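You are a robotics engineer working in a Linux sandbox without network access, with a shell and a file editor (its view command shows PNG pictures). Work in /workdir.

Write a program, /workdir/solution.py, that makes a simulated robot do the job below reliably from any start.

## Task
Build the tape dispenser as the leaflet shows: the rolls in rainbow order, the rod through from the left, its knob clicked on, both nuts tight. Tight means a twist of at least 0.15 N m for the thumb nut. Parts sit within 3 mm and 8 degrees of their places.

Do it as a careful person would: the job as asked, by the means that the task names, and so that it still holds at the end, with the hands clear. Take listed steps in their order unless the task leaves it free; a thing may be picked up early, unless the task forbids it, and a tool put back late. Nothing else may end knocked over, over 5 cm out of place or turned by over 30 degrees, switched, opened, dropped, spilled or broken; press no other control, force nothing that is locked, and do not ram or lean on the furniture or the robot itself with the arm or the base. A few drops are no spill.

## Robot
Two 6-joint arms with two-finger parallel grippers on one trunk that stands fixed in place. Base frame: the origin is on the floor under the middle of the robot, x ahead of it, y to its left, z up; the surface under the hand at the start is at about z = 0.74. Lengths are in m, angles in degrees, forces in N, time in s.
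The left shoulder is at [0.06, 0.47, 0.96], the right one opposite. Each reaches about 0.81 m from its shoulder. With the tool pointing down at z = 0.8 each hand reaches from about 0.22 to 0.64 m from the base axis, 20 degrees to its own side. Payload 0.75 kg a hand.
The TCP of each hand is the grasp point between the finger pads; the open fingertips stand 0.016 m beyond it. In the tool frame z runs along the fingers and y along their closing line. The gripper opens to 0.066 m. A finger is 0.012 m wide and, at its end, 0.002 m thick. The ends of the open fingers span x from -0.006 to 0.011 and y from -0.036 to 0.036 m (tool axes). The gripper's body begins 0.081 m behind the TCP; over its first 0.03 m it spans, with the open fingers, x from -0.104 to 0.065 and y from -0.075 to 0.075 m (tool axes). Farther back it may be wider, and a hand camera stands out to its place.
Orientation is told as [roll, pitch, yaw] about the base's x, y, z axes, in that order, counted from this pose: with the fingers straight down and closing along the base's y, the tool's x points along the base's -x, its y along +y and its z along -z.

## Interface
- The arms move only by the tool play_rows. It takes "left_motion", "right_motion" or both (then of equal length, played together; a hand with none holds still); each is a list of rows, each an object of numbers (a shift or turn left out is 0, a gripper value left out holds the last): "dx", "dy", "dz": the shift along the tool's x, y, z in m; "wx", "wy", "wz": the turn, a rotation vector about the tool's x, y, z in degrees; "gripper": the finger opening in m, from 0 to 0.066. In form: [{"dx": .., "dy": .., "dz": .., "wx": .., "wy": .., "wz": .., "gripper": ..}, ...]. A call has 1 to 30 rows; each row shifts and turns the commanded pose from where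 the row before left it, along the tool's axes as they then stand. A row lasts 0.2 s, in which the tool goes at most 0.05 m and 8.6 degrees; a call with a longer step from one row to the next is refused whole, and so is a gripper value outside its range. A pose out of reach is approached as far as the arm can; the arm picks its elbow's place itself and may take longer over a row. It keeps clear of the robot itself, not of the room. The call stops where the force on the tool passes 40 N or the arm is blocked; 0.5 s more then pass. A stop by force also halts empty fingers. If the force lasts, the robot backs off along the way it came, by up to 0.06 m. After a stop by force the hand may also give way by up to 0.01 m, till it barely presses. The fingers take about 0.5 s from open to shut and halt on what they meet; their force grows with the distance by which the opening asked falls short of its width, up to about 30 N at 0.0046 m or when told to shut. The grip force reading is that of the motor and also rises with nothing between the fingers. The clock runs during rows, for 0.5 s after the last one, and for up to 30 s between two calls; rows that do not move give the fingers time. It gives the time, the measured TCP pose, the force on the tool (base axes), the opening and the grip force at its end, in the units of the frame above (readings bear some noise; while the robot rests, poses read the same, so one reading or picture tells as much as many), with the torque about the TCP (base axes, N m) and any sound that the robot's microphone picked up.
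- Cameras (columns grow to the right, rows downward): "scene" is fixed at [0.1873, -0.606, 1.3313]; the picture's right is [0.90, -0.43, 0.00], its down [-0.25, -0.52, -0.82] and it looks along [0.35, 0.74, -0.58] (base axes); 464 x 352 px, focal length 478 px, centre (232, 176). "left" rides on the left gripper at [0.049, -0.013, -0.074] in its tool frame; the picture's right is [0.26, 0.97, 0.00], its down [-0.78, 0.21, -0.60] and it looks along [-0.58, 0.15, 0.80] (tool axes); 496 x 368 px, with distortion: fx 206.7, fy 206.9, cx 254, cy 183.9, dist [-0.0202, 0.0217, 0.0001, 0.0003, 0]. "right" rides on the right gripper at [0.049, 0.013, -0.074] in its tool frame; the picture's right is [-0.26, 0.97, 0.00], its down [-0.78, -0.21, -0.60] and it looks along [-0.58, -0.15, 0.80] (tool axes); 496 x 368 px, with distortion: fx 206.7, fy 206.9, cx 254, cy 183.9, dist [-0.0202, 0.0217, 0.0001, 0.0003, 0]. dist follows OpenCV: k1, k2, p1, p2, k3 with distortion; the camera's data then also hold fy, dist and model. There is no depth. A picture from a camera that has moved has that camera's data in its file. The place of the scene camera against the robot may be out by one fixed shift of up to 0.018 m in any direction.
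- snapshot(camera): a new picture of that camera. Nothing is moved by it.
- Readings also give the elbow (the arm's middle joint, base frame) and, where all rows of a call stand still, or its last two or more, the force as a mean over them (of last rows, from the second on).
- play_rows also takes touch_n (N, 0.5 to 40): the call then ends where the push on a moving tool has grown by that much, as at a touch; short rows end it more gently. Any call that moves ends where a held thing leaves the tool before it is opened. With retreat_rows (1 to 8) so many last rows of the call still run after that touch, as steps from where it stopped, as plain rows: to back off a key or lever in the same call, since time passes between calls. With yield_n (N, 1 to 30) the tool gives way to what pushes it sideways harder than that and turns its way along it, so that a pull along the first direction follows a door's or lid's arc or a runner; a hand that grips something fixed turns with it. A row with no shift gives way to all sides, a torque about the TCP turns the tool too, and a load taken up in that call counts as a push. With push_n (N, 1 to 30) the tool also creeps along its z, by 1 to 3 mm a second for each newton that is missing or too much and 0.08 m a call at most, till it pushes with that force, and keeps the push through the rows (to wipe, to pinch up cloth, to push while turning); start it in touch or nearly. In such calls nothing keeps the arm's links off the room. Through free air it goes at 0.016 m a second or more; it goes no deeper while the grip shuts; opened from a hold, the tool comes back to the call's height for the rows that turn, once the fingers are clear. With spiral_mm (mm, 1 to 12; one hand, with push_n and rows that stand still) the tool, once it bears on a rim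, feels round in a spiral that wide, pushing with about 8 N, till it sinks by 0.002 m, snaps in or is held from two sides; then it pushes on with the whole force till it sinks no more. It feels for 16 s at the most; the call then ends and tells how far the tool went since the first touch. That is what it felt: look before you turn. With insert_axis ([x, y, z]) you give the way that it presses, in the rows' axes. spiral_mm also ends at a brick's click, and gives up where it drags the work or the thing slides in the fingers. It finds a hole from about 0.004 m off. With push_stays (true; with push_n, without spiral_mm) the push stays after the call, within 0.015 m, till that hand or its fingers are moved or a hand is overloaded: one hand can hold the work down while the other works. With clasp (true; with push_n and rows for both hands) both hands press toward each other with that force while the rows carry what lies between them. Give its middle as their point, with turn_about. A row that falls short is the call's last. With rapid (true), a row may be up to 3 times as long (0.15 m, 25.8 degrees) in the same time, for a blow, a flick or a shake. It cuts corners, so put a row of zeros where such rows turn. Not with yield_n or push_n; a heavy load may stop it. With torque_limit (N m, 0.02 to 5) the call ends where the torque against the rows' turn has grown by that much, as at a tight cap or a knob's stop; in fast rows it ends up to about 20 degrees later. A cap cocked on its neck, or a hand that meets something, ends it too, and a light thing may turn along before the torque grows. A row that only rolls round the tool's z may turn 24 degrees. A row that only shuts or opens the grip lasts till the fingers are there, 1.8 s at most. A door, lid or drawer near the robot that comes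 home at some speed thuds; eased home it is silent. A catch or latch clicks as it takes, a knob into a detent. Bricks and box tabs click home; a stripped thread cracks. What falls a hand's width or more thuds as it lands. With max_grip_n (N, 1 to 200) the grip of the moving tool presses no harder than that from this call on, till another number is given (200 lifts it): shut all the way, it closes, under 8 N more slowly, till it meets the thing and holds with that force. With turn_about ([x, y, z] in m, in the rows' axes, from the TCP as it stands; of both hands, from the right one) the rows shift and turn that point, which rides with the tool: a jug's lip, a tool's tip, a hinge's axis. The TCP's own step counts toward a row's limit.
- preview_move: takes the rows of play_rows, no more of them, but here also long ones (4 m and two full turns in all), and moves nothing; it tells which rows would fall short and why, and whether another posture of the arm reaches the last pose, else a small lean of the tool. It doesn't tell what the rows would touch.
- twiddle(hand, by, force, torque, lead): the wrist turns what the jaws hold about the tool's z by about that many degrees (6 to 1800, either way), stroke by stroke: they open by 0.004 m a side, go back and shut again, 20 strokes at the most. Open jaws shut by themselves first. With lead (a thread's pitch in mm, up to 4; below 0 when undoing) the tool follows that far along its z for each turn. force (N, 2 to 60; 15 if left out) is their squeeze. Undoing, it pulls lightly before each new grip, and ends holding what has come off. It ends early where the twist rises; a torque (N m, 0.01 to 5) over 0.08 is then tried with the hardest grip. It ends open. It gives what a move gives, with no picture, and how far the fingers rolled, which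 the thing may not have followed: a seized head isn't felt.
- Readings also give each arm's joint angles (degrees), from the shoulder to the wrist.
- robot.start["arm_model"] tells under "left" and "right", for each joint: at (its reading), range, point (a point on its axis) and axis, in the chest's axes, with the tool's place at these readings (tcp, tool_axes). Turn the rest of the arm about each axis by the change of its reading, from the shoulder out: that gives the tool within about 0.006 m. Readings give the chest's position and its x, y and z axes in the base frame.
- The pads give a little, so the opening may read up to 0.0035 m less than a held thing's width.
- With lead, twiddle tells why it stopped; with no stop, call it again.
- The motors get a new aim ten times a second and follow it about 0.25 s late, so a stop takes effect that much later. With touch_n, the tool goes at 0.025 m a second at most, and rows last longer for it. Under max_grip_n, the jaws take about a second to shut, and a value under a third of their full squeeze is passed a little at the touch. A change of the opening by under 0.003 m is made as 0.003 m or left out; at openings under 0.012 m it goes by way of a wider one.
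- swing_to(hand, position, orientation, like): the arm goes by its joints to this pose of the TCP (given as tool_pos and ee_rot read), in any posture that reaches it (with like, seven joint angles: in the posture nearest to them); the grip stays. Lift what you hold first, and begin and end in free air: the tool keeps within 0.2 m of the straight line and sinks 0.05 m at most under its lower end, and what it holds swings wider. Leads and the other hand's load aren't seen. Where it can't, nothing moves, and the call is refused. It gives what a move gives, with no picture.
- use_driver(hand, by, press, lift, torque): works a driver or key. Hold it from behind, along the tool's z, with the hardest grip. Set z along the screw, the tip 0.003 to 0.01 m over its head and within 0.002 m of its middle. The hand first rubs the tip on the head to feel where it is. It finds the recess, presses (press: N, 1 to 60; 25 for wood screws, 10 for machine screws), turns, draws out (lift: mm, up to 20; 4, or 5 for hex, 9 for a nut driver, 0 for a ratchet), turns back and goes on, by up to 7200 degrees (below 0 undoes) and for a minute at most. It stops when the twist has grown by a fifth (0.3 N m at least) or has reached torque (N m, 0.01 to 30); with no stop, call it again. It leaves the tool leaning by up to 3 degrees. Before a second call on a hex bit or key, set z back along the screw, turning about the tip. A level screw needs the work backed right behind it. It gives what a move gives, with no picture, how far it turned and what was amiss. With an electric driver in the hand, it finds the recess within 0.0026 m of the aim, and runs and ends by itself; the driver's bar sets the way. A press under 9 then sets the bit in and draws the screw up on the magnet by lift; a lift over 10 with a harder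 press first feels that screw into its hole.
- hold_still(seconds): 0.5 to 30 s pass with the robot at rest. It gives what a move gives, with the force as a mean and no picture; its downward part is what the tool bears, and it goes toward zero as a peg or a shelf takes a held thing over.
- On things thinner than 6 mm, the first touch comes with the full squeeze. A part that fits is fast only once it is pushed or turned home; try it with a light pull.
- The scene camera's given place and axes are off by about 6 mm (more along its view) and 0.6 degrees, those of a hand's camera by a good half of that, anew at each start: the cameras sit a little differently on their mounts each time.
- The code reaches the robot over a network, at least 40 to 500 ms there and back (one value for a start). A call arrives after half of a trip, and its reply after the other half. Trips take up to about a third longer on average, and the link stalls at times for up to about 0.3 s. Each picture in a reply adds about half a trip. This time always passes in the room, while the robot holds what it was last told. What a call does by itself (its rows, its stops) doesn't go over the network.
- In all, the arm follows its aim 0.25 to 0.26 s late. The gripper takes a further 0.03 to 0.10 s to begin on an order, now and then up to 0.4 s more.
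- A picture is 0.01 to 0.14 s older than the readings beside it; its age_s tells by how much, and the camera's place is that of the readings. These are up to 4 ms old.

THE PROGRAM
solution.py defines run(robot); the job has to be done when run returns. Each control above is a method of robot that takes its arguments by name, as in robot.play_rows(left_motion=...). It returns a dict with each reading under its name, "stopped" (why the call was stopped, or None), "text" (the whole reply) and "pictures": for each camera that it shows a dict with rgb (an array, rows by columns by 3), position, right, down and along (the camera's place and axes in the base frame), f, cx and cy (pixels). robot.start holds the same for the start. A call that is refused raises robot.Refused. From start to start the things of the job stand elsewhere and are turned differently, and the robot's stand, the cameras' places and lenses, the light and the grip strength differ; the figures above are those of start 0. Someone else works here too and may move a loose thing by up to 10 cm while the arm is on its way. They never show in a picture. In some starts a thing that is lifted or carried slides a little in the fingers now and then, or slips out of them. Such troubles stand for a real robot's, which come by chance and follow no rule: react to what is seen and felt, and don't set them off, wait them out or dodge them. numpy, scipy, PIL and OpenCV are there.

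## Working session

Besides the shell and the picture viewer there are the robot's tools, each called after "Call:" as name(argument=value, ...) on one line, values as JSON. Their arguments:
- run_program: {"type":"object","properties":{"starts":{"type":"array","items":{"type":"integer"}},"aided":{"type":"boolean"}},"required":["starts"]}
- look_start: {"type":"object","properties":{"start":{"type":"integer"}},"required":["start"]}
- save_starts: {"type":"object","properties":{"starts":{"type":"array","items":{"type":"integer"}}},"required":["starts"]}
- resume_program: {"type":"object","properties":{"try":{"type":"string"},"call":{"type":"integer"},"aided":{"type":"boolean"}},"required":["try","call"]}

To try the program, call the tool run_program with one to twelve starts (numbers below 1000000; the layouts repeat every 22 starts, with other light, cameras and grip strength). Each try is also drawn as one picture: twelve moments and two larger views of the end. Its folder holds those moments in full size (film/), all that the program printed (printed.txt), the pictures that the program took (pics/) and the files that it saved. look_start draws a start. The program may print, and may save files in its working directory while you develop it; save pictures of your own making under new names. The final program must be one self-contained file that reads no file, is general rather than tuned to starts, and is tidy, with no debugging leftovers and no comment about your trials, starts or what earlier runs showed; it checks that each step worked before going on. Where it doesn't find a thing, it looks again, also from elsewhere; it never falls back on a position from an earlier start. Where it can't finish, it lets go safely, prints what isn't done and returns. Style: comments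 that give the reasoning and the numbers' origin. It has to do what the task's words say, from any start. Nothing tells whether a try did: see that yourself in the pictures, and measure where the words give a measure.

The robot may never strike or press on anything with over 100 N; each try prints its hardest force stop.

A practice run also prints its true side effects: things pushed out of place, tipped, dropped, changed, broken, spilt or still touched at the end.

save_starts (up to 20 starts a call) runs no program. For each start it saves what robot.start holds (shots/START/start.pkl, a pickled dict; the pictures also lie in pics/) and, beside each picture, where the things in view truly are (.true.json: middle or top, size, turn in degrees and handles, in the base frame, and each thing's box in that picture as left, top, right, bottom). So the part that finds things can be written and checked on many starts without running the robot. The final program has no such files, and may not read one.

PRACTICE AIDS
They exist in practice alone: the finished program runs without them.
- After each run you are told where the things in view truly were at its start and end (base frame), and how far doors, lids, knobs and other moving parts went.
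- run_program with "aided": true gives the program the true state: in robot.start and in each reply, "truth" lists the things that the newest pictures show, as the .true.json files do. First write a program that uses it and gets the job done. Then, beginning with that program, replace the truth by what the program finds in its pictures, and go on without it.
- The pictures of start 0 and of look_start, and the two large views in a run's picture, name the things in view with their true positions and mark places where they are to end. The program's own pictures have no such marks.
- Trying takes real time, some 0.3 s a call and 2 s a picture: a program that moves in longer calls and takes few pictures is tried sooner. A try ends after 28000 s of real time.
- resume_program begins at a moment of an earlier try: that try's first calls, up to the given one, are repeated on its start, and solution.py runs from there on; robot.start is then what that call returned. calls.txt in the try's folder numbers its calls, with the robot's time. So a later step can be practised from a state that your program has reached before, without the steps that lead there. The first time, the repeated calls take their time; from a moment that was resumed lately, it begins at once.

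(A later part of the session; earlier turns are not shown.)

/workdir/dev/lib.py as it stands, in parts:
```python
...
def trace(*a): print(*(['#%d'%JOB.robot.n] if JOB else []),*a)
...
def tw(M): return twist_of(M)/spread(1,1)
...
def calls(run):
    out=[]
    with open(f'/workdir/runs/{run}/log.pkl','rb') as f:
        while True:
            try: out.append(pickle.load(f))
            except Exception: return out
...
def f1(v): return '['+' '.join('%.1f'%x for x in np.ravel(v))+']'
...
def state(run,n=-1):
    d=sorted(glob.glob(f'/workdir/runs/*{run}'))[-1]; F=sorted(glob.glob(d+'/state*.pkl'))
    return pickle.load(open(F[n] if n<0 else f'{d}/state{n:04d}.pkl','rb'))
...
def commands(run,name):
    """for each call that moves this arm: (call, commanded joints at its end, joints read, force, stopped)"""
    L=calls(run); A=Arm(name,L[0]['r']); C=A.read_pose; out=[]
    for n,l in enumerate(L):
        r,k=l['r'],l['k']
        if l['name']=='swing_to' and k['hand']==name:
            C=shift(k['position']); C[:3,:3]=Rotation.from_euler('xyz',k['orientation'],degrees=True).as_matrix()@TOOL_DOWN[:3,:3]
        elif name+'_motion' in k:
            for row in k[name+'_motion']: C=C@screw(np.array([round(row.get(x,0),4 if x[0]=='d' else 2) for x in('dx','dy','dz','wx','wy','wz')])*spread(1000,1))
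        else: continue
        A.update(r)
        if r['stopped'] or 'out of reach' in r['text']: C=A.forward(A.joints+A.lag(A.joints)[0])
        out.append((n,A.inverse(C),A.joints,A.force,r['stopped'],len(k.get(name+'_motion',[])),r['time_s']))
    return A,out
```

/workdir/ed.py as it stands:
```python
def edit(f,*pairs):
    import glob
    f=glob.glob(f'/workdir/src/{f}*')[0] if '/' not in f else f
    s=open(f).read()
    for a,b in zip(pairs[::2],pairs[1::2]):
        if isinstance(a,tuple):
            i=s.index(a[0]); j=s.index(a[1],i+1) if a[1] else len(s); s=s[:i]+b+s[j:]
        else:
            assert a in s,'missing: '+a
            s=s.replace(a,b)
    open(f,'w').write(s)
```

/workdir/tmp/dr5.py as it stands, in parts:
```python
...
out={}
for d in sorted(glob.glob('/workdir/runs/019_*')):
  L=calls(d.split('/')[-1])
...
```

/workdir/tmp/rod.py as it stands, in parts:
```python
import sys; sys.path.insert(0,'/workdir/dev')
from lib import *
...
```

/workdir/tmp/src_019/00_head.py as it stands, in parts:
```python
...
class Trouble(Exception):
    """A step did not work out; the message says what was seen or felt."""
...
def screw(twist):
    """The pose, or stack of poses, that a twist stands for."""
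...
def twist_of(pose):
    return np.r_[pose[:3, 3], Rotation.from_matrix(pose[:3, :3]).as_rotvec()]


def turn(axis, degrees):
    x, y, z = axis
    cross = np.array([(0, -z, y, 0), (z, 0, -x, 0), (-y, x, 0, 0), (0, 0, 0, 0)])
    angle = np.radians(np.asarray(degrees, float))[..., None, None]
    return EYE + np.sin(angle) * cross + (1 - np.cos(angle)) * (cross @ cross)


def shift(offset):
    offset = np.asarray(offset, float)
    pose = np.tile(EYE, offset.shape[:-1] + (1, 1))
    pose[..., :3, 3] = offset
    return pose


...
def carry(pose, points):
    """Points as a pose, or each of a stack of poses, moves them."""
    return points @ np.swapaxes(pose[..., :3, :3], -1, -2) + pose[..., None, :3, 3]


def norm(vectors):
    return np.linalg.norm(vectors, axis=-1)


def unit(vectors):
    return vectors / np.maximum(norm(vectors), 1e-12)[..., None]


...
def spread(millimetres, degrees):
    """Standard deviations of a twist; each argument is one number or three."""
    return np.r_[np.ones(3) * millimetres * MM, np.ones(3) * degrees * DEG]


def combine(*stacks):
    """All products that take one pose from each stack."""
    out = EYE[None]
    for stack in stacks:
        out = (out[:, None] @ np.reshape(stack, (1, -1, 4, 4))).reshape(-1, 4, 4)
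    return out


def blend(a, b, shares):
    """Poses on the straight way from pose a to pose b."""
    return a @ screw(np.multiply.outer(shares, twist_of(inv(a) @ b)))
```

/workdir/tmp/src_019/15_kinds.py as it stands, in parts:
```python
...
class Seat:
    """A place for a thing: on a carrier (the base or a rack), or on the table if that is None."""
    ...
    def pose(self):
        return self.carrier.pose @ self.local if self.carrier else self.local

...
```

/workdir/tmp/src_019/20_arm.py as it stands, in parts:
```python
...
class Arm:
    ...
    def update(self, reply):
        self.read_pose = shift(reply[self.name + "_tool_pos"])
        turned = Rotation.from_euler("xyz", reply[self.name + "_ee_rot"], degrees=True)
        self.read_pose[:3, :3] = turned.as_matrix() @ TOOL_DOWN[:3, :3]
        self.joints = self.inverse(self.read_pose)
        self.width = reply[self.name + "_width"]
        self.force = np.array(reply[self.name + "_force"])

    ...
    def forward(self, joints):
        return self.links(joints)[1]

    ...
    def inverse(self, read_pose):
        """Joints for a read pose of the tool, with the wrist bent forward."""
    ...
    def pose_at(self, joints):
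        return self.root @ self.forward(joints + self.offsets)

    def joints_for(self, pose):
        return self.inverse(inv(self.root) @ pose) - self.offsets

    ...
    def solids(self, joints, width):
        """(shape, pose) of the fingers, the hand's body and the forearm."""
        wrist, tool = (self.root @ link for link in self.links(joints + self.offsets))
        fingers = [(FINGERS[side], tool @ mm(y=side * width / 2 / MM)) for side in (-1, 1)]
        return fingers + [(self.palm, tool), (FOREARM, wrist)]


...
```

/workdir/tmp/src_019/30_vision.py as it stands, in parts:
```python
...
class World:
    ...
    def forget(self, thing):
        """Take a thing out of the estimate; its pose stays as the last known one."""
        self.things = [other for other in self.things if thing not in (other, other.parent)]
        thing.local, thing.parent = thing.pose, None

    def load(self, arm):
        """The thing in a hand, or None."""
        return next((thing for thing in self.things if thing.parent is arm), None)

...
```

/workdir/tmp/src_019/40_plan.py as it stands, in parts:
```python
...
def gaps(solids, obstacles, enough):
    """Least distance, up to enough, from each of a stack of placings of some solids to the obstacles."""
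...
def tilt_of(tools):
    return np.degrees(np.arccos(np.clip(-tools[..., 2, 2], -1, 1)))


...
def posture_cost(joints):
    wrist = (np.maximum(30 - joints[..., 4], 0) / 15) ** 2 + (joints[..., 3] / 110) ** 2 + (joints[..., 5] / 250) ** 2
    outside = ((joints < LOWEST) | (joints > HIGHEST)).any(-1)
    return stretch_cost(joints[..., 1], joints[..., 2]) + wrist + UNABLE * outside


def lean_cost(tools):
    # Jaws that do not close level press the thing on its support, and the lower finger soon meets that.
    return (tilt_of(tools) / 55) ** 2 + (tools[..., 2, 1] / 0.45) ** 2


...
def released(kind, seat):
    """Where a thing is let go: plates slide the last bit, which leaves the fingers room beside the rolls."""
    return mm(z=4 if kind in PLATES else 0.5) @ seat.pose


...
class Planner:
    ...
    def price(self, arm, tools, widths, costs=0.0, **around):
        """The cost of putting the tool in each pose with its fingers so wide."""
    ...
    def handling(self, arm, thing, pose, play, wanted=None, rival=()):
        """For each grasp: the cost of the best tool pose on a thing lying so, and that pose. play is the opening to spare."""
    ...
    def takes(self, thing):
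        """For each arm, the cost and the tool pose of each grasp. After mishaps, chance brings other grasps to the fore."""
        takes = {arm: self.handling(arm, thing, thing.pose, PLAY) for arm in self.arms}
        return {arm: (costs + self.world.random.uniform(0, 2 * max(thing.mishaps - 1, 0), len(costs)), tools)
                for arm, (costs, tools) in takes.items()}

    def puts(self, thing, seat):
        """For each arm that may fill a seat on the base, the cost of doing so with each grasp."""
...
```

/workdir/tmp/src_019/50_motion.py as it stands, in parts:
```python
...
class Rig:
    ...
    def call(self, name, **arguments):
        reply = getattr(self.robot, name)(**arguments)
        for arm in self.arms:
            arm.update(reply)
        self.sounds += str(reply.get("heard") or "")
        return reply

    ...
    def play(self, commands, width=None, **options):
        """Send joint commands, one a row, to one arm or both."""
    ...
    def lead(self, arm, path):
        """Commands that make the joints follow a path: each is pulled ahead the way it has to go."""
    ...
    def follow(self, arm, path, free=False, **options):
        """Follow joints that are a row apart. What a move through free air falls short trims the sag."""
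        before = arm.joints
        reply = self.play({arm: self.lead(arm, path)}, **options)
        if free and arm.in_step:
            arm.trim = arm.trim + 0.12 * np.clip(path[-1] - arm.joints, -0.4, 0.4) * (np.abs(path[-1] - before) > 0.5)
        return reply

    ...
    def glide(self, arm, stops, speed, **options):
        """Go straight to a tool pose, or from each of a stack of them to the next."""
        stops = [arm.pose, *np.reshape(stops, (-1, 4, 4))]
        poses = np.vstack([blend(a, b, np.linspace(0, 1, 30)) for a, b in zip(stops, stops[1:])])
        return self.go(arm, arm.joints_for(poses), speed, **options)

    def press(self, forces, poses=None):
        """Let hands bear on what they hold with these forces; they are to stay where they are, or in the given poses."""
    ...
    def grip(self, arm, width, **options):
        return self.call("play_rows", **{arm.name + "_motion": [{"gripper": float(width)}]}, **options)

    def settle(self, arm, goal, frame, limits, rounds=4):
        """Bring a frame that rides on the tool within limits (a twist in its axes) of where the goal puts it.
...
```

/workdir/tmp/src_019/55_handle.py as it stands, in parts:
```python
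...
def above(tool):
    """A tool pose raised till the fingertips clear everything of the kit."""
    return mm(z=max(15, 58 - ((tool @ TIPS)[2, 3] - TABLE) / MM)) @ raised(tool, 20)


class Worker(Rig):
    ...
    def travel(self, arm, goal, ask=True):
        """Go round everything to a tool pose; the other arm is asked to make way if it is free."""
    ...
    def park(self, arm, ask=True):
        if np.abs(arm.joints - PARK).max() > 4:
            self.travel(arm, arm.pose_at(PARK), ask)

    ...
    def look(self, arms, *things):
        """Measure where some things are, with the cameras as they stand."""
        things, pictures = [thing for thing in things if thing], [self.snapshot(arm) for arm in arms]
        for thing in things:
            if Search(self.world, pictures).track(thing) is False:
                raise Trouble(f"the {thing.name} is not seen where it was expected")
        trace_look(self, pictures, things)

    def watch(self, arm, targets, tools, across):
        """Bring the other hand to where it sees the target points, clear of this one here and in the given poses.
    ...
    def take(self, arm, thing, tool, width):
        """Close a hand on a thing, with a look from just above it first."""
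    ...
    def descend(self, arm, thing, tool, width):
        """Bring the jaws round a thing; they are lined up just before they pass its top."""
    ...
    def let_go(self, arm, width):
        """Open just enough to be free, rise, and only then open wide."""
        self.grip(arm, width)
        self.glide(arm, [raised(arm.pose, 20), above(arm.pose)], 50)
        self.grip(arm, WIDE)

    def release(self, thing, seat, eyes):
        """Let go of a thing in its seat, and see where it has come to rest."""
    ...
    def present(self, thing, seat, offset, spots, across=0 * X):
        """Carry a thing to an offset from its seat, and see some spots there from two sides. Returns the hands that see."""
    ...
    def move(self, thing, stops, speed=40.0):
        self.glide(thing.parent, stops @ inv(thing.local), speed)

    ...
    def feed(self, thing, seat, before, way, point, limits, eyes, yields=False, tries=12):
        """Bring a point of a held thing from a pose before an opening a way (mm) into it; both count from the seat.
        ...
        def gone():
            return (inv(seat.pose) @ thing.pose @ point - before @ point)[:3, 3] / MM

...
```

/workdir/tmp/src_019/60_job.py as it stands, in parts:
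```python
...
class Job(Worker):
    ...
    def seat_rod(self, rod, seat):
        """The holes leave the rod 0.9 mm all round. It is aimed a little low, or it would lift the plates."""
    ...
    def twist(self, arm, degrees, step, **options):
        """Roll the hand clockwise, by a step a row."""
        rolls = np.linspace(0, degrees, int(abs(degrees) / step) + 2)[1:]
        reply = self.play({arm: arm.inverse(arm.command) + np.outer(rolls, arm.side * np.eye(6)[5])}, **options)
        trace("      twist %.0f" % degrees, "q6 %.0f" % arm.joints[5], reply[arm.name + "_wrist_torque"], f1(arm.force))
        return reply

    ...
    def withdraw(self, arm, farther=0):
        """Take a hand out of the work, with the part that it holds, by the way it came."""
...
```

```bash
cd /workdir && cat > tmp/e1.py <<'EOF'
import sys; sys.path.insert(0,'/workdir')
from ed import edit
edit('20',
('        sag = self.trim + np.array','    def pose_at'),
'''        sag = self.trim + (0, 0.08, -0.31, 0.03, 0, 0) - lever * (0, 2.91, 0.11, 2.39, 1.06, 0)
        return sag, (0.15, 0.19, 0.45, 0.09, 0.2, 0.2) + np.abs(lever) * (0, 1.8, 0, 0.82, 0.51, 0)

''')
edit('50',
'SCATTER = np.array([0.04, 0.2, 0.12, 0.07, 0.08, 0.1])','SCATTER = np.array([0.06, 0.18, 0.16, 0.11, 0.13, 0.15])',
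'LONGEST_ROW = spread(48, 8.4)[[0, 3]]\n','LONGEST_ROW = spread(48, 8.4)[[0, 3]]\nROW_GRAIN = spread(0.1, 0.01)  # the robot rounds each row to this\n',
('    def play(self','        for arm in self.arms:\n            thing = self.world.load'),
'''    def play(self, commands, width=None, free=False, **options):
        """Send joint commands, one a row, to one arm or both. Only a move through free air may fall short."""
        count = max(len(joints) for joints in commands.values())
        poses = np.stack([np.r_[[arm.command], arm.forward(joints[np.minimum(np.arange(count), len(joints) - 1)])]
                          for arm, joints in commands.items()], 1)
        stops = []
        for here, there in zip(poses, poses[1:]):
            parts = int(max((norm(twist_of(move).reshape(2, 3)) / LONGEST_ROW).max() for move in inv(here) @ there)) + 1
            stops.extend(zip(*(blend(a, b, np.linspace(0, 1, parts + 1)[1:]) for a, b in zip(here, there))))
        for first in range(0, len(stops), 30):
            motions = {}
            for k, arm in enumerate(commands):
                rows = motions[arm.name + "_motion"] = []
                for stop in stops[first:first + 30]:
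                    step = np.rint(twist_of(inv(arm.command) @ stop[k]) / ROW_GRAIN) * ROW_GRAIN
                    rows.append(dict(zip(("dx", "dy", "dz", "wx", "wy", "wz"), (step / spread(1000, 1)).round(4).tolist())))
                    arm.command = arm.command @ screw(step)
                if width is not None:
                    rows[0]["gripper"] = float(width)
            reply = self.call("play_rows", **motions, **options)
            short = "out of reach" in reply["text"]
            if reply["stopped"] or short:
                for arm in commands:
                    arm.command, arm.in_step = arm.forward(arm.joints + arm.lag(arm.joints)[0]), False
                break
''',
'''has left the fingers")
        return reply''','''has left the fingers")
        if short and not free:
            raise Trouble("a hand cannot get to where it is needed")
        return reply''',
'reply = self.play({arm: self.lead(arm, path)}, **options)','reply = self.play({arm: self.lead(arm, path)}, free=free, **options)',
'limits, rounds=4):','limits, rounds=7):',
'''so only those are moved that pay their way.
''','''so only those are moved that pay their way. Steps are
        kept small, as a nearly straight wrist would ask for huge ones.
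''',
('            steps = np.linalg.pinv','        return False'),
'''            steps = dot(inv(np.swapaxes(slopes, 1, 2) @ slopes + np.eye(6) / 9), miss @ slopes)
            steps /= np.maximum(np.abs(steps).max(1, keepdims=True) / 4, 1)
            expected = norm(dot(slopes, steps[:, None]) - miss) ** 2 + ((slopes * SCATTER) ** 2).sum((1, 2))
            self.follow(arm, arm.joints + np.outer((0.5, 1, 1), steps[expected.argmin()]))
''')
EOF
python tmp/e1.py; python - <<'EOF'
import sys; sys.path.insert(0,'/workdir/dev')
from lib import *
import collections,re
C=collections.Counter()
for d in sorted(glob.glob('/workdir/runs/019_*')):
    for l in calls(d.split('/')[-1]):
        t=l['r'].get('text','')
        if 'out of reach' in t or l['r'].get('stopped'):
            s=[x for x in t.split('\n') if 'reach' in x or 'topped' in x]
            C[re.sub(r'[-\d.]+','#',' / '.join(s))[:260]]+=1
for k,v in C.most_common(): print(v,k)
EOF
```

```text
475 right hand out of reach, approached as far as the arm can: row # (row #: the arm would meet the robot's body; short by # m and # degrees)
54 left hand out of reach, approached as far as the arm can: row # (row #: joint # at its end (# is at the shoulder); short by # m and # degrees)
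30 right hand out of reach, approached as far as the arm can: row # (row #: joint # at its end (# is at the shoulder); short by # m and # degrees)
16 left hand out of reach, approached as far as the arm can: row # (row #: the arm would meet the robot's body; short by # m and # degrees)
8 stopped in row # (right hand): the torque grew by the amount asked; the commanded pose is now the measured one
4 left hand out of reach, approached as far as the arm can: row # (row #: the arm would meet the other arm; short by # m and # degrees)
4 right hand out of reach, approached as far as the arm can: row # (row #: the arm would meet the other arm; short by # m and # degrees)
2 stopped in row # (left hand): the force on the tool passed its limit at # N (the readings are from after the stop); the commanded pose is now the measured one
2 stopped in row # (left hand): the held thing left the tool; the commanded pose is now the measured one
1 stopped in row # (right hand): the held thing left the tool; the commanded pose is now the measured one
1 left hand out of reach, approached as far as the arm can: row # (row #: the arm can't take that pose from this posture; short by # m and # degrees)
1 stopped (left hand): the arm was blocked (arm near the other arm); the commanded pose is now the measured one
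1 stopped in row # (right hand): the arm was blocked (hand on the robot's body); the commanded pose is now the measured one
1 right hand out of reach, approached as far as the arm can: row # (row #: the arm would meet the robot's body; short by # m and # degrees) / stopped in row # (right hand): the arm was blocked (hand on the robot's body); the commanded pose is now the measured on
```

```bash
cd /workdir && python - <<'EOF'
import sys; sys.path.insert(0,'/workdir/dev')
from lib import *
for d in sorted(glob.glob('/workdir/runs/019_*')):
    run=d.split('/')[-1]; L=calls(run)
    print(run,[(n,l['r']['text'].split('\n')[0][:1],len(l['k'].get('left_motion',l['k'].get('right_motion',[])))) for n,l in enumerate(L) if 'other arm' in l['r'].get('text','')])
    for name in('left','right'):
        A=Arm(name,L[0]['r']); C=None
        for n,l in enumerate(L):
            r,k=l['r'],l['k']
            if l['name']=='swing_to' and k['hand']==name:
                if C is not None and why_:
                    s,f=A.lag(A.joints); print('  ',name,n0,n,why_,*[f1((A.inverse(c)-A.joints-s)/f) for c in C])
                C=None
            elif name+'_motion' in k:
                A.update(r)
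                if C is not None:
                    for row in k[name+'_motion']: C=C@screw(np.array([round(row.get(x,0),4 if x[0]=='d' else 2) for x in('dx','dy','dz','wx','wy','wz')])*spread(1000,1))
                if r['stopped'] or 'out of reach' in r['text']:
                    C=np.array([A.forward(A.joints+A.lag(A.joints)[0]),A.read_pose]); n0=n; why_=(r['stopped'] or 'reach')[:25]
EOF
```

```text
019_start23 []
   right 942 949 reach [-3.8 -1.5 0.5 5.1 1.9 -0.3] [4.3 -0.7 0.3 -10.2 3.0 6.2]
   right 1083 1090 reach [-6.3 -0.5 0.5 8.1 -0.3 -3.9] [2.0 0.3 0.3 -7.3 0.8 2.8]
019_start25 []
019_start26 []
   right 749 751 stopped in row 15 (right  [-0.6 -1.1 1.4 -1.4 -0.2 2.4] [3.6 0.6 1.5 -10.5 0.9 5.5]
   right 999 1006 stopped in row 17 (right  [-0.8 0.7 1.7 -0.9 -0.6 2.8] [-0.6 1.6 2.3 -11.3 -0.4 5.3]
   right 1114 1124 stopped in row 19 (right  [-4.4 -1.6 0.1 4.5 -0.1 1.4] [0.5 -0.8 0.1 -5.9 0.7 5.3]
   right 1179 1187 stopped in row 7 (right h [-3.3 -1.2 -0.6 4.6 0.7 0.3] [1.7 -0.4 -0.5 -5.7 1.6 4.2]
019_start27 []
019_start28 []
   left 354 369 stopped in row 3 (left ha [-1.9 -1.5 1.0 5.7 0.3 -3.1] [-0.6 0.2 1.0 -9.9 1.8 2.4]
   right 851 870 reach [-4.9 -1.5 0.1 -10.6 6.2 3.0] [2.3 -0.8 0.0 -24.3 7.2 9.2]
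019_start30 []
   left 522 529 reach [-2.1 1.1 -0.1 27.0 -4.4 -5.7] [-2.4 2.5 0.6 14.7 -4.1 -0.4]
   left 630 633 stopped in row 5 (left ha [-0.7 -1.0 0.9 -1.4 -0.1 1.0] [6.4 0.3 0.8 -14.2 0.7 6.7]
019_start32 []
019_start36 [(809, 't', 5), (814, 't', 30), (815, 't', 10), (816, 't', 30), (817, 't', 0), (823, 't', 8), (825, 't', 22), (837, 't', 10), (839, 't', 11)]
   left 816 817 reach [0.0 -0.0 0.0 -0.0 -0.0 0.0] [0.0 1.3 0.8 -0.1 -0.1 0.0]
   left 843 844 reach [0.0 -0.0 -0.0 -0.0 0.0 0.0] [0.0 1.3 0.8 -0.1 -0.0 0.0]
   right 839 850 reach [-0.3 0.4 1.3 -3.9 -1.6 -0.4] [11.0 2.9 0.5 -22.8 1.5 8.7]
019_start37 []
   right 1267 1274 stopped in row 20 (right  [-1.3 0.5 1.8 2.4 -1.4 -0.2] [-1.2 1.2 2.5 -4.8 -1.4 1.5]
019_start38 []
   left 643 648 reach [0.8 0.2 -1.7 -3.6 0.8 4.1] [0.9 1.6 -1.5 -5.6 1.3 4.9]
019_start39 []
   right 933 940 reach [-13.2 -3.4 4.4 9.8 -3.4 -1.9] [-1.3 -2.4 4.0 -9.8 -1.9 7.6]
   right 1077 1084 reach [-12.6 -2.9 3.5 18.5 -3.1 -4.7] [-0.7 -2.0 3.0 -0.8 -1.6 4.8]
   right 1229 1235 reach [0.8 0.1 -1.3 -0.1 1.4 -2.9] [12.1 1.3 -1.8 -19.5 3.0 6.0]
019_start40 []
   left 812 819 reach [1.1 -0.7 0.4 -0.8 1.0 3.6] [9.3 -0.0 0.3 -16.4 2.1 10.3]
   left 888 911 reach [0.5 -0.8 1.4 -1.5 0.1 0.1] [8.2 0.1 1.2 -16.0 1.1 6.2]
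```

```bash
cd /workdir && R=019 W=150 ./p 36 785 850 | head -30; python - <<'EOF'
import sys; sys.path.insert(0,'/workdir/dev')
from lib import *
L=calls('019_start36'); W=state('019_start36').world
for n in(806,807,808,809,814,823,825,837):
    r=L[n]['r']
    if 'left_tool_pos' not in r: continue
    for a in W.arms: a.update(r)
    l,r_=W.arms
    print(n,L[n]['name'],list(L[n]['k'])[:1],f1(l.joints),f1(r_.joints),'gap %.0f'%(gaps(l.solids(l.joints[None],l.width),r_.solids(r_.joints,r_.width),.2)[0]/MM),[x[60:] for x in r['text'].split('\n') if 'other arm' in x])
EOF
```

```text
#785 feed 2 aim [0.0 -0.1 -0.2] start [0.3 -0.6 -0.3]
#788 see lr base 0.72/180 d0.6,0.1 > d0.6,0.1 | rod 0.86/102 d3.5,1.8
#788 gone [9.7 -0.7 4.1] [-12.3 20.6 4.6]
#791 see lr base 0.75/175 d0.8,0.3 > d0.8,0.3 | rod 0.73/94 d1.8,0.8 > d1.8,0.8
#795 feed 0 aim [0.0 0.0 0.0] start [0.1 -0.9 0.1]
#798 see lr base 0.75/167 d0.1,0.0 > d0.1,0.0 | rod 0.67/75 d0.7,0.3 > d0.7,0.3
#798 gone [13.3 -1.2 0.0] [-11.2 20.0 2.8]
#801 see lr base 0.70/164 d0.8,0.1 > d0.8,0.1 | rod 0.72/64 d1.2,0.7 > d1.2,0.7
#805 feed 0 aim [0.0 0.0 0.0] start [-0.4 -0.4 -0.7]
#808 see lr base 0.67/180 d2.6,0.3 > d2.6,0.3 | rod 0.74/57 d0.4,0.1 > d0.4,0.1
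#808 gone [8.5 -1.1 -1.0] [-12.2 28.5 4.9]
 #809 REACH the arm would meet the other arm; short by 0
#810 feed 1 aim [0.0 -0.0 0.0] start [-1.2 -0.0 -0.1]
#813 LOW base 0.59/208 [2.5 1.1 -0.0 0.0 0.0 -0.2]
#813 LOW base 0.59/0 [2.5 1.1 -0.0 0.0 0.0 -0.2]
Looking again: the base is not seen where it was expected
#813 == STATE trouble t=1343 cpu=85 mem=279
 #814 REACH the arm would meet the other arm; short by 0
 #817 swing_to {'stopped': 'stopped (left hand): the arm was blocked (arm near the other arm); the commanded pose is now the measured o
 #823 REACH the arm would meet the other arm; short by 
#842 LOW end plate 0.50/139 [1.2 0.8 -0.1 -0.0 -0.5 -0.7]
#842 LOW end plate 0.58/159 [0.1 0.3 0.1 -0.4 0.6 -0.4]
#842 LOW divider 0.56/94 [0.8 0.5 -0.1 0.2 0.3 0.2]
 #843 REACH the arm would meet the robot's body; short b
#847 LOW rod 0.32/193 [0.9 0.8 0.2 -0.3 -0.1 0.2]
#847 LOW rod 0.32/0 [0.9 0.8 0.2 -0.3 -0.1 0.2]
Looking again: the rod is not seen where it was expected
#847 == STATE trouble t=1417 cpu=102 mem=279
806 play_rows ['left_motion'] [60.0 60.8 43.5 -2.7 79.9 -50.4] [77.2 22.6 92.1 -26.3 52.8 61.0] gap -17 []
809 play_rows ['left_motion'] [60.0 59.5 46.2 -3.0 78.1 -50.3] [77.2 22.6 92.1 -26.3 52.8 61.0] gap -18 ['w 2 (row 2: the arm would meet the other arm; short by 0.003 m and 0.0 degrees)']
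814 play_rows ['left_motion'] [59.5 61.5 41.2 -2.0 81.8 -50.4] [77.2 22.6 92.1 -26.3 52.8 61.0] gap -19 ['w 1 (row 1: the arm would meet the other arm; short by 0.016 m and 1.0 degrees)']
823 play_rows ['right_motion'] [59.6 61.5 41.0 -2.2 82.0 -50.4] [46.1 27.6 82.3 -3.8 36.9 140.9] gap -5 ['ow 4 (row 4: the arm would meet the other arm; short by 0.007 m and 1.0 degrees)']
825 play_rows ['right_motion'] [59.6 61.5 41.0 -2.2 82.0 -50.4] [46.1 27.5 82.6 -3.8 36.6 140.8] gap -6 ['ow 1 (row 1: the arm would meet the other arm; short by 0.015 m and 4.0 degrees)']
837 play_rows ['right_motion'] [59.6 61.5 40.9 -2.1 82.1 -50.5] [45.9 48.3 46.7 -5.0 46.6 -129.8] gap -10 ['ow 2 (row 2: the arm would meet the other arm; short by 0.02 m and 4.0 degrees)']
```

```bash
cd /workdir && R=019 W=130 ./p 37 1195 1290 | grep -v twist | head -24; R=019 W=130 ./p 26 955 1010 | head -24
```

```text
#1196 see r base 0.85/27 d2.4,0.2 | nut 0.95/38 d0.6,0.9
#1201 stroke [-0.1 0.3 6.1] hand [0.1 0.1 -0.6 -0.1 -1.0 0.1] 24.0
#1209 see r base 0.84/25 d1.1,0.1 | nut 0.95/38 d0.7,0.3
#1214 stroke [-0.2 0.4 5.5] hand [0.4 -0.2 0.1 -0.1 -0.8 0.0] 22.4
#1222 see r base 0.81/26 d0.9,0.4 | nut 0.95/38 d0.7,0.6
#1227 stroke [-0.2 0.5 4.8] hand [0.5 -0.6 -0.4 -0.4 -1.0 -0.0] 24.0
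#1235 see r base 0.73/26 d0.4,0.1 > d0.4,0.1 | nut 0.95/38 d0.7,0.7
#1240 stroke [-0.3 0.6 4.1] hand [0.6 -0.5 -0.6 -0.5 -1.0 0.0] 22.4
#1248 see r base 0.76/25 d1.9,0.4 > d1.9,0.4 | nut 0.97/38 d0.8,1.0
#1250 stroke [-0.2 0.5 3.3] hand [0.3 -0.4 -0.6 -0.1 0.1 0.4] 24.0
#1258 see r base 0.78/27 d0.9,0.5 > d0.9,0.5 | nut 0.97/38 d0.7,0.4
#1263 stroke [-0.3 0.6 2.6] hand [-0.7 -0.3 -1.3 -0.3 -0.7 0.0] 22.4
 #1265 play_rows {'stopped': 'stopped in row 17 (right hand): the torque grew by the amount asked; the commanded pose is now the m
 #1267 play_rows {'stopped': 'stopped in row 20 (right hand): the torque grew by the amount asked; the commanded pose is now the m
#1272 see r base 0.64/56 d1.5,0.1 > d1.5,0.1 | nut 0.89/38 d2.7,1.3
#1272 nut [0.2 0.3 -0.0]
#1272 == STATE t=2307 cpu=136 mem=283
#1272 fetch nut right 0.3 lean 14 to base [70.0 -42.0 47.5]
#1275 see r nut 0.88/26 d0.5,0.1
#1278 grip nut [0.3 0.2 0.3 0.0 0.0 0.1] width 0.0 of 24
Looking again: the jaws did not close on the nut as they should
#1281 == STATE trouble t=2322 cpu=136 mem=283
#955 twist -290 q6 -159 [-0.31, 0.21, 0.01] [6.2 10.5 0.4]
#956 see r base 0.68/31 d0.9,0.4 > d0.9,0.4 | nut 0.82/38 d0.7,0.8
#958 stroke [0.3 0.2 4.9] hand [-0.2 -0.4 0.5 -0.0 0.2 0.5] 23.7
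#961 twist 290 q6 131 [0.09, 0.03, -0.04] [-2.5 -5.7 9.2]
#965 twist -292 q6 -159 [0.03, 0.1, -0.08] [-1.7 -2.6 -0.5]
#966 see r base 0.78/32 d0.7,0.1 > d0.7,0.1 | nut 0.84/38 d0.5,0.8
#967 stroke [0.3 0.1 4.4] hand [0.2 -0.6 1.0 -0.1 0.4 0.0] 22.2
#970 twist 290 q6 131 [0.3, -0.15, -0.02] [-2.7 -6.1 8.8]
#974 twist -291 q6 -159 [0.18, -0.03, -0.13] [-0.2 0.7 -1.7]
#975 see r base 0.81/32 d0.6,0.2 | nut 0.79/38 d0.9,0.2 > d0.9,0.2
#977 stroke [0.3 0.3 3.5] hand [-0.2 -0.1 0.8 -0.1 0.4 0.2] 23.7
#980 twist 290 q6 131 [-0.16, 0.17, -0.06] [3.8 4.1 8.6]
#984 twist -292 q6 -159 [-0.05, 0.16, -0.13] [-1.5 -2.6 -0.3]
#985 see r base 0.75/32 d0.9,0.1 > d0.9,0.1 | nut 0.84/38 d0.8,0.3
#986 stroke [0.3 0.3 2.7] hand [-0.0 -0.4 1.1 -0.1 0.5 0.0] 22.6
#989 twist 290 q6 131 [-0.04, -0.03, 0.0] [1.4 3.4 8.2]
#993 twist -292 q6 -159 [0.08, -0.01, -0.1] [-1.3 -1.9 -1.1]
#994 see r base 0.81/31 d0.2,0.0 | nut 0.87/38 d2.4,4.6
#995 stroke [-0.1 -0.3 0.5] hand [-0.5 -0.2 0.0 -0.0 0.5 0.1] 23.7
 #997 play_rows {'stopped': 'stopped in row 24 (right hand): the torque grew by the amount asked; the commanded pose is now the me
#997 twist 290 q6 19 [-0.44, 0.13, -0.16] [1.8 3.2 1.7]
 #999 play_rows {'stopped': 'stopped in row 17 (right hand): the torque grew by the amount asked; the commanded pose is now the me
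#999 twist 30 q6 39 [-0.57, 0.03, -0.08] [1.5 4.0 2.5]
#1004 see r base 0.75/119 d1.0,0.1 > d1.0,0.1 | nut 0.97/39 d0.5,1.0
```

```bash
cd /workdir && cat > tmp/e2.py <<'EOF'
import sys; sys.path.insert(0,'/workdir')
from ed import edit
edit('15',
'''    def has(self, thing''','''    def run_up(self, kind):
        """The shift to where a thing starts on its straight way in."""
        endwise = kind in RUN_UP and self.carrier and self.carrier.kind == "base"
        return MM * (RUN_UP[kind] * self.pose[:3, 0] if endwise else 50 * Z)

    def has(self, thing''',
('class Grasps','FACES ='),'''class Grasps:
    """Ways to hold one kind of thing: tool poses in its axes, its width there, and the cost of fitting it so held."""

    def __init__(self):
        self.poses, self.closings = np.zeros((2, 0, 4, 4))
        self.widths, self.costs, self.flat = np.zeros((3, 0))

    def add(self, frame, leans, beyond, width, cost=0.0, askew=0, flat=False):
        """Close along a frame's y, the hand leaning toward its x, with the fingertips some mm beyond its origin.

        Jaws that close askew square the thing up. flat says that it has to lie on its face for this grasp.
        """
        poses, closings = (combine(frame, turn(X, np.multiply(askew, k)), turn(Y, leans), mm(z=-beyond), PINCH) for k in (0, 1))
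        self.poses, self.closings = np.r_[self.poses, poses], np.r_[self.closings, closings]
        self.widths, self.costs, self.flat = np.c_[[self.widths, self.costs, self.flat], np.tile([[width * MM], [cost], [flat]], len(poses))]
        return self


''',
'thickness / 3, edge - 4.7, UNABLE)','thickness / 3, edge - 4.7,\n                   UNABLE, flat=True)',
'.add(mm(2, 18), (40, 50, 70, 90), 0, 6, UNABLE).add(mm(z=12) @ FACES @ turn(X, 13), (-15, 0, 15), 0, 18, 3))',
'.add(mm(2, 18), (40, 50, 70, 90), 0, 6, UNABLE, flat=True).add(mm(z=12) @ FACES, (-15, 0, 15), 0, 18, 2, askew=13))',
('            .add(combine(mm((0, 45)), turn(X, (-12','    "nut": Gr'),
'''            .add(mm((0, 45)), LEANS, 2.5, 19, 3, askew=(-12, 12)).add(mm((0, 45)), LEANS, 3.5, 21, 6, askew=(-28, 28))),
''',
'''np.arange(0, 181, 15), 3, 24),
}''','''np.arange(0, 181, 15), 3, 24),
}
# Shut fingertips whose edge bears on the middle of the rod's head.
NUDGES = combine(turn(X, SPINS), mm(-ROD_TIP), turn(Y, (-22, -30, -40, -50)), mm(-5), PINCH)''')
edit('40',
('def holds','def released'),'''def holds(kind, pose, taking=False):
    """All tool poses from above that hold a thing lying so, with the number of each one's grasp and a cost for leaning."""
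    grasps = GRASPS[kind]
    tools = combine(pose, SYMMETRY[kind], grasps.closings if taking else grasps.poses)
    numbers = np.arange(len(tools)) % len(grasps.poses)
    able = (tilt_of(tools) < STEEPEST) & (np.abs(tools[:, 2, 1]) < 0.6) & (abs(pose[2, 0]) >= 0.75 * grasps.flat[numbers])
    return tools[able], numbers[able], lean_cost(tools[able])


''',
('    def price','        able = np.flatnonzero(costs < UNABLE)'),'''    def price(self, arm, tools, widths, costs=0.0, run_up=None, **around):
        """The cost of putting the tool in each pose with its fingers so wide, perhaps after a straight run-up."""
        joints = arm.joints_for(tools)
        passed = [joints] if run_up is None else arm.joints_for(shift(np.outer(np.linspace(0, 1, 5), run_up))[:, None] @ tools)
        costs = costs + posture_cost(np.array(passed)).max(0)
''',
('    def handling','        best = np.tile'),'''    def handling(self, arm, thing, pose, taking, wanted=None, run_up=50 * MM * Z):
        """For each grasp: the cost of the best tool pose for taking a thing that lies so, or for putting it so, and that pose."""
        grasps = GRASPS[thing.kind]
        tools, numbers, costs = holds(thing.kind, pose, taking)
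        if wanted is not None:
            costs[~wanted[numbers]] = UNABLE
        costs = self.price(arm, tools, grasps.widths[numbers] + (PLAY if taking else PLAY / 3), costs, run_up, but=[thing])
''',
'self.handling(arm, thing, thing.pose, PLAY) for','self.handling(arm, thing, thing.pose, True) for',
('        puts = {}\n','    def pairing'),'''        puts, run_up = {}, seat.run_up(thing.kind)
        for arm in self.arms:
            puts[arm] = self.handling(arm, thing, released(thing.kind, seat), False, run_up=run_up)[0] + GRASPS[thing.kind].costs
            if thing.kind == "rod":
                puts[arm] += self.handling(arm, thing, shift(run_up) @ seat.pose, False)[0]
            if thing.kind == "knob":  # the other hand has to back the rod
                rod = self.world.all("rod")[0]
                puts[arm] += self.nudging(self.other(arm), rod, rod.pose).min()
        return puts

    def nudging(self, arm, rod, home, rival=()):
        """The cost of each way to push the rod home from where it lies."""
        tools = home @ NUDGES
        costs = (tilt_of(tools) / 55) ** 2 + UNABLE * (tilt_of(tools) > STEEPEST)
        return self.price(arm, tools, 0, costs, (rod.pose @ mm(-15) - home)[:3, 3], but=[rod], rival=rival)

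''',
'pose, PLAY, puts[arm] < UNABLE)','pose, True, puts[arm] < UNABLE)',
'pose, PLAY / 3, takes[arm][0] < UNABLE)','pose, False, takes[arm][0] < UNABLE)',
'lean_cost(tools), but=[thing])\n        return costs.min(), places','lean_cost(tools), places[0].run_up(thing.kind), but=[thing])\n        return costs.min(), places')
edit('47','thing.pose, PLAY)[0], 30)','thing.pose, True)[0], 30)',
'''for arm in self.arms], 0)
        # The rod passes''','''for arm in self.arms], 0)
            total += (np.maximum(NEAREST_STUD + 0.022 - wrists[:, 0], 0) / 0.007) ** 2
        # The rod passes''',
'class Station:','NEAREST_STUD = 0.238  # any nearer, and open jaws that turn over it would meet the robot\'s beam\n\n\nclass Station:')
edit('55',
('        if abs(local[1, 0]) > 0.9','        self.world.set(thing, arm.pose @ local'),'''        faces = local[:3, int(thing.kind == "bar")]
        if abs(faces[1]) > 0.8:
            local = TIPS @ screw(np.r_[0, 0, 0, np.arcsin(np.cross(faces, Y)) * np.sign(faces[1])]) @ inv(TIPS) @ local
''',
'above(arm.pose)], 50)','above(arm.pose)], 50, free=True)',
'inv(thing.local), (0.5, 1))','inv(thing.local), np.linspace(1, 0, 6 if thing.kind == "rod" else 2, False))',
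'ahead, aim = unit(way), EYE','ahead, aim, origin = unit(way), EYE, seat.pose[:3, 3]',
'            if norm(gone()) > 9:\n','            if norm(gone()) > 9 or norm(seat.pose[:3, 3] - origin) > 15 * MM:\n',
'''"start", f1(gone()))
''','''"start", f1(gone()))
            if norm(np.cross(gone(), ahead)) > 3.5:
                aim = EYE
                continue
''',
'            if (way - gone()) @ ahead < 3.3 and skew','            if (way - gone()) @ ahead < 3.3 and norm(way - gone()) < 7 and skew')
edit('60',
'from','from',
'STROKE = np.linspace(-160, 130, 16)  # of the last joint, with some way left for the final twist\n',
'STROKE = np.linspace(-160, 130, 16)  # of the last joint, with some way left for the final twist\nSINKING = 1.1  # so far (mm) a nut goes down in a stroke\n',
('    def seat_rod','        homes = {arm'),'''    def seat_rod(self, rod, seat):
        """The holes leave the rod 0.9 mm all round. It is held till it lies balanced in them, and pushed the rest of the way.

        A hand that sinks levers the tip up, out of sight, and with it the plates. So the head is carried high and the tip aimed low.
        """
        eyes = self.present(rod, seat, mm(RUN_UP["rod"]), [(-84, 0, 0), (-105, 0, 0), (-150, 0, 0), (-70, -45, -15)])
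        tip, limits = mm(ROD_TIP), spread((2, 0.6, 0.6), (20, 0.5, 0.5))
        for meeting in MEETINGS[:7 if rod.mishaps % 2 else 5]:  # if pushing has failed, it is held all the way
            if not any(self.feed(rod, seat, mm(meeting - 3, 0, -low) @ tip @ turn(Y, 1) @ inv(tip), 13 * X, tip, limits, eyes, True, 2)
                       for low in (0.5, 2, 0, 3)):
                return
        self.release(rod, Seat(self.base, seat.local @ mm((inv(seat.pose) @ rod.pose)[0, 3] / MM, 0, -0.9)), eyes)
        arm = min(self.arms, key=lambda arm: self.planner.nudging(arm, rod, seat.pose).min())
        self.push_home(arm, rod)
        self.back_off(arm)
        for thing in self.world.all("rod", "roll", *PLATES):
            thing.fast = True

    def push_home(self, arm, rod):
        """Push the rod by its head with shut fingertips, one plate at a time, and leave them there."""
        home, other = Seat(self.base, SEATS["rod", "base"][0] @ mm(z=-0.9)), self.planner.other(arm)

        def reached():
            return (inv(home.pose) @ rod.pose)[0, 3] / MM

        costs = self.planner.nudging(arm, rod, home.pose, other.solids(other.joints, other.width) if self.world.load(other) else ())
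        if costs.min() >= UNABLE:
            raise Trouble("no hand can get behind the rod")
        nudge = NUDGES[costs.argmin()]
        self.grip(arm, 0)
        self.travel(arm, home.pose @ mm(reached() - 15) @ nudge)
        spots = carry(home.pose, mm((reached() - 91, -84, -40), (0, 0, -45), (0, 0, -15))[:, :3, 3])
        eyes = self.watch(arm, spots, [home.pose @ nudge], home.pose[:3, 0])
        self.look(eyes, self.base, rod)
        self.settle(arm, home.pose @ mm(reached() - 6) @ nudge, TIPS, spread(1.5, 3))
        for stop in [meeting + 8 for meeting in MEETINGS if meeting + 5 > reached()] + [1]:
            self.glide(arm, home.pose @ mm(stop) @ nudge, 15)
            pushed = (inv(home.pose) @ arm.pose @ inv(nudge) @ mm(-ROD_TIP))[0, 3] / MM + ROD_TIP
            self.world.set(rod, home.pose @ mm(min(pushed, 0)), ANYHOW / 50, self.base)
            self.look(eyes, self.base, rod)
            trace("   pushed to %.1f of %.1f, seen" % (pushed, stop), f1(tw(inv(home.pose) @ rod.pose)), f1(arm.force))
            if reached() < stop - 5:
                self.back_off(arm)
                raise Trouble("the rod does not slide through")

    def back_off(self, arm):
        self.glide(arm, shift(-12 * MM * self.base.pose[:3, 0]) @ arm.pose, 30, free=True)
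        self.glide(arm, above(arm.pose), 50, free=True)
        self.grip(arm, WIDE)

    def seat_knob(self, knob, seat):
        """The rod's tip stands 12 mm out of the last plate. The other hand backs its head against the push."""
        arm, backer = knob.parent, self.planner.other(knob.parent)
        self.present(knob, seat, mm(RUN_UP["knob"]), [(-3, 0, 0), (32, 0, 0), (-20, -45, -15)])
        self.push_home(backer, self.world.all("rod")[0])
        try:
            self.sounds = ""
            self.feed(knob, seat, mm(15, 0, -0.9), -10 * X, mm(-10), spread((2, 0.5, 0.5), (20, 1, 1)), self.arms, tries=4)
            knob.fast = self.squeeze(arm, backer)
        finally:
            self.back_off(backer)
        if knob.fast:
            self.release(knob, seat, [arm])

    def squeeze(self, pusher, backer):
        """Press the knob and the rod together, harder step by step, and tell whether it has clicked.

        It takes 9 N as the joints are asked for it, and the grip slides from 15 N on. Pressing makes the hands
        climb, with the rod and the plates, so they bear down as well.
        """
        axis, clicked = self.base.pose[:3, 0], False
        pushes = {pusher: -axis, backer: axis}
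''',
'f1(tw(inv(rod.pose) @ knob.pose)[:3]), *','*',
'ORDER = [','''# How far (mm) the rod is from home as its tip meets each plate.
MEETINGS = np.subtract(SLOTS, (4.5, 2, 2, 2, 2, 2, 4.5)) - SEATS["rod", "base"][0, 0, 3] / MM - ROD_TIP
ORDER = [''',
('    def tighten','    def twist'),'''    def clear_beam(self):
        """Draw the base away from the robot by the bar, if it has come too near for the nuts to be turned."""
        lack = NEAREST_STUD - (self.base.pose @ SEATS["nut", "base"])[:, 0, 3].min()
        for bar in self.world.all("bar") * int(lack > 0):
            arm, (costs, tools) = min(self.planner.takes(bar).items(), key=lambda take: take[1][0].min())
            self.take(arm, bar, tools[costs.argmin()], GRASPS["bar"].widths[costs.argmin()])
            away = shift((lack + 0.01) * X)
            self.move(bar, away @ bar.pose, 20)
            self.world.set(self.base, away @ self.base.pose, ON_TABLE)
            self.release(bar, Seat(self.base, SEATS["bar", "base"][0]), [arm])

    def tighten(self, nut, seat):
        """Run a nut down with strokes of the last joint, whose axis is brought onto the nut's."""
        def tools(arm):
            joints = np.tile(arm.joints_for(shift(nut.pose[:3, 3]) @ mm(z=FINGERTIP) @ TOOL_DOWN), (len(STROKE), 1))
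            joints[:, 5] = arm.side * STROKE
            return arm.pose_at(joints)

        self.clear_beam()
        arm = min(self.arms, key=lambda arm: self.planner.price(arm, tools(arm), NUT + PLAY, but=[nut]).mean()
                  + self.world.random.uniform(0, 2 * nut.mishaps))
        self.errand = nut, seat
        self.park(self.planner.other(arm))
        self.travel(arm, above(tools(arm)[0]))
        self.look([arm], self.base, nut)
        height = (inv(seat.pose) @ nut.pose)[2, 3] / MM
        self.descend(arm, nut, tools(arm)[0], NUT)
        for _ in range(14):
            self.settle(arm, tools(arm)[0], mm(z=FINGERTIP), spread((0.8, 0.8, 1.2), (0.8, 0.8, 10)))
            if norm((arm.pose @ TIPS - tools(arm)[0] @ TIPS)[:3, 3]) > 2.2 * MM:  # the jaws' edges would flip it away
                self.glide(arm, mm(z=(8, 0)) @ tools(arm)[0], 30)
                continue
            self.grip(arm, 0, max_grip_n=200)
            if arm.width < NUT - 4 * MM:
                break
            trace("   stroke", f1(tw(inv(seat.pose) @ nut.pose)[:3]), "hand", f1(tw(inv(tools(arm)[0]) @ arm.pose)), "%.1f" % (arm.width / MM))
            held = shift((inv(arm.pose) @ nut.pose)[:3, 3] * (1, 0, 1))
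            self.press({arm: -5 * Z})
            seated = self.twist(arm, STROKE[-1], 8, torque_limit=0.2)
            if seated:
                self.press({arm: -12 * Z})
                nut.fast = self.twist(arm, min(arm.side * arm.joints[5] + 34, HIGHEST[5]), 1.5, torque_limit=0.35)
            self.press({arm: 0 * Z})
            # The base is light, so it has followed the hand.
            height = 0 if seated else max(height - SINKING, 0)
            self.world.set(self.base, shift((arm.pose @ held - seat.pose)[:3, 3] * (1, 1, 0)) @ self.base.pose, ON_TABLE / 4)
            self.world.set(nut, seat.pose @ mm(z=height), ANYHOW / 50, self.base)
            if seated:
                break
            self.grip(arm, NUT + PLAY)
            self.twist(arm, STROKE[0], 8)
            self.look([arm], nut)
        self.let_go(arm, arm.width + 6 * MM)
        self.look([arm], self.base, nut)
        trace("   nut", f1(tw(inv(seat.pose) @ nut.pose)[:3]))
        nut.fast = nut.fast and seat.has(nut, 2.8, 15)
        if not nut.fast:
            raise Trouble("a nut is not tight yet")

''',
('    def twist','    def open_seats'),'''    def twist(self, arm, end, step, **options):
        """Roll the last joint to an angle, counted clockwise, by a step a row. Tells whether the torque stopped it."""
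        degrees = end - arm.side * arm.joints[5]
        rolls = np.linspace(0, degrees, int(abs(degrees) / step) + 2)[1:]
        reply = self.play({arm: arm.inverse(arm.command) + np.outer(rolls, arm.side * np.eye(6)[5])}, **options)
        trace("      twist %.0f" % degrees, "q6 %.0f" % arm.joints[5], reply[arm.name + "_wrist_torque"], f1(arm.force))
        return "torque" in str(reply["stopped"])

''',
('        if thing is self.base:\n            self.world.forget','    def unload'),'''
        def engaged():
            """The way (mm) that the rod or the knob has to go to be clear of the base, or 0."""
            offset = (inv(self.base.pose @ SEATS[thing.kind, "base"][0]) @ thing.pose)[:3, 3] / MM
            return (RUN_UP[thing.kind] - offset[0]) * (norm(offset[1:]) < 15 and -0.2 < offset[0] / RUN_UP[thing.kind] < 0.93)

        stuck = thing is self.base
        if thing and thing.kind in RUN_UP and engaged():
            self.glide(arm, shift(engaged() * MM * self.base.pose[:3, 0]) @ arm.pose, 20, free=True)
            stuck = abs(engaged()) > 22
        if stuck:
            self.world.forget(thing)
            self.let_go(arm, arm.width + 6 * MM)
        if farther or arm.pose[2, 3] < TABLE + 0.085:
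            self.glide(arm, mm(z=farther) @ above(arm.pose), 40, free=True)

''',
'''                for arm in self.arms:
                    self.withdraw(arm)
                for thing''','''                for arm in sorted(self.arms, key=lambda arm: bool(self.world.load(arm))):
                    self.withdraw(arm)
                    if self.world.load(self.planner.other(arm)):
                        with suppress(Trouble):
                            self.park(arm)
                for thing''')
EOF
python tmp/e2.py; cat tmp/d.py | head -40
```

```text
import sys; sys.path.insert(0,'/workdir/dev')
import lib
from lib import *
import resource
lib.trace=lambda *a:print(f1(a[1]*(1e3,1e3,1)),'%.0f'%a[3],end=' ')
for s in map(int,sys.argv[1:]):
    W,P=pickle.load(open(f'tmp/f{s}.pkl','rb')); pl=Planner(W); t=time.time(); print(s,end=' ')
    base=W.all('base')[0]; base.local=Station(pl).best_way()[-1]; t1=time.time()
    for kind in ('roll','divider','end plate','rod','knob','bar','nut'):
        print(kind[:3],end=':')
        for _ in range(12):
            seats=[x for x in free_seats(W,kind) if x.carrier is base] if _==0 else seats
            things=W.all(kind) if _==0 else things
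            if not things: break
            if kind=='roll': th=things[0]; seat=Seat(base,SEATS['roll','base'][th.number])
            else: th,seat=pl.pairing(things,seats); seats.remove(seat)
            things.remove(th)
            for n in range(3):
                c,arm,tool,w,place=pl.transfer(th,seat); print('%s%.0f%s'%(arm.name[0],c,' ' if place is seat else '>'+(place.carrier.kind[0] if place.carrier else 'm').upper()+'>'),end='')
                W.set(th,place.pose,ANYHOW,place.carrier)
                if place is seat: break
    print('%.0f+%.0fs'%(t1-t,time.time()-t1),resource.getrusage(0).ru_maxrss//1000,flush=True)
```

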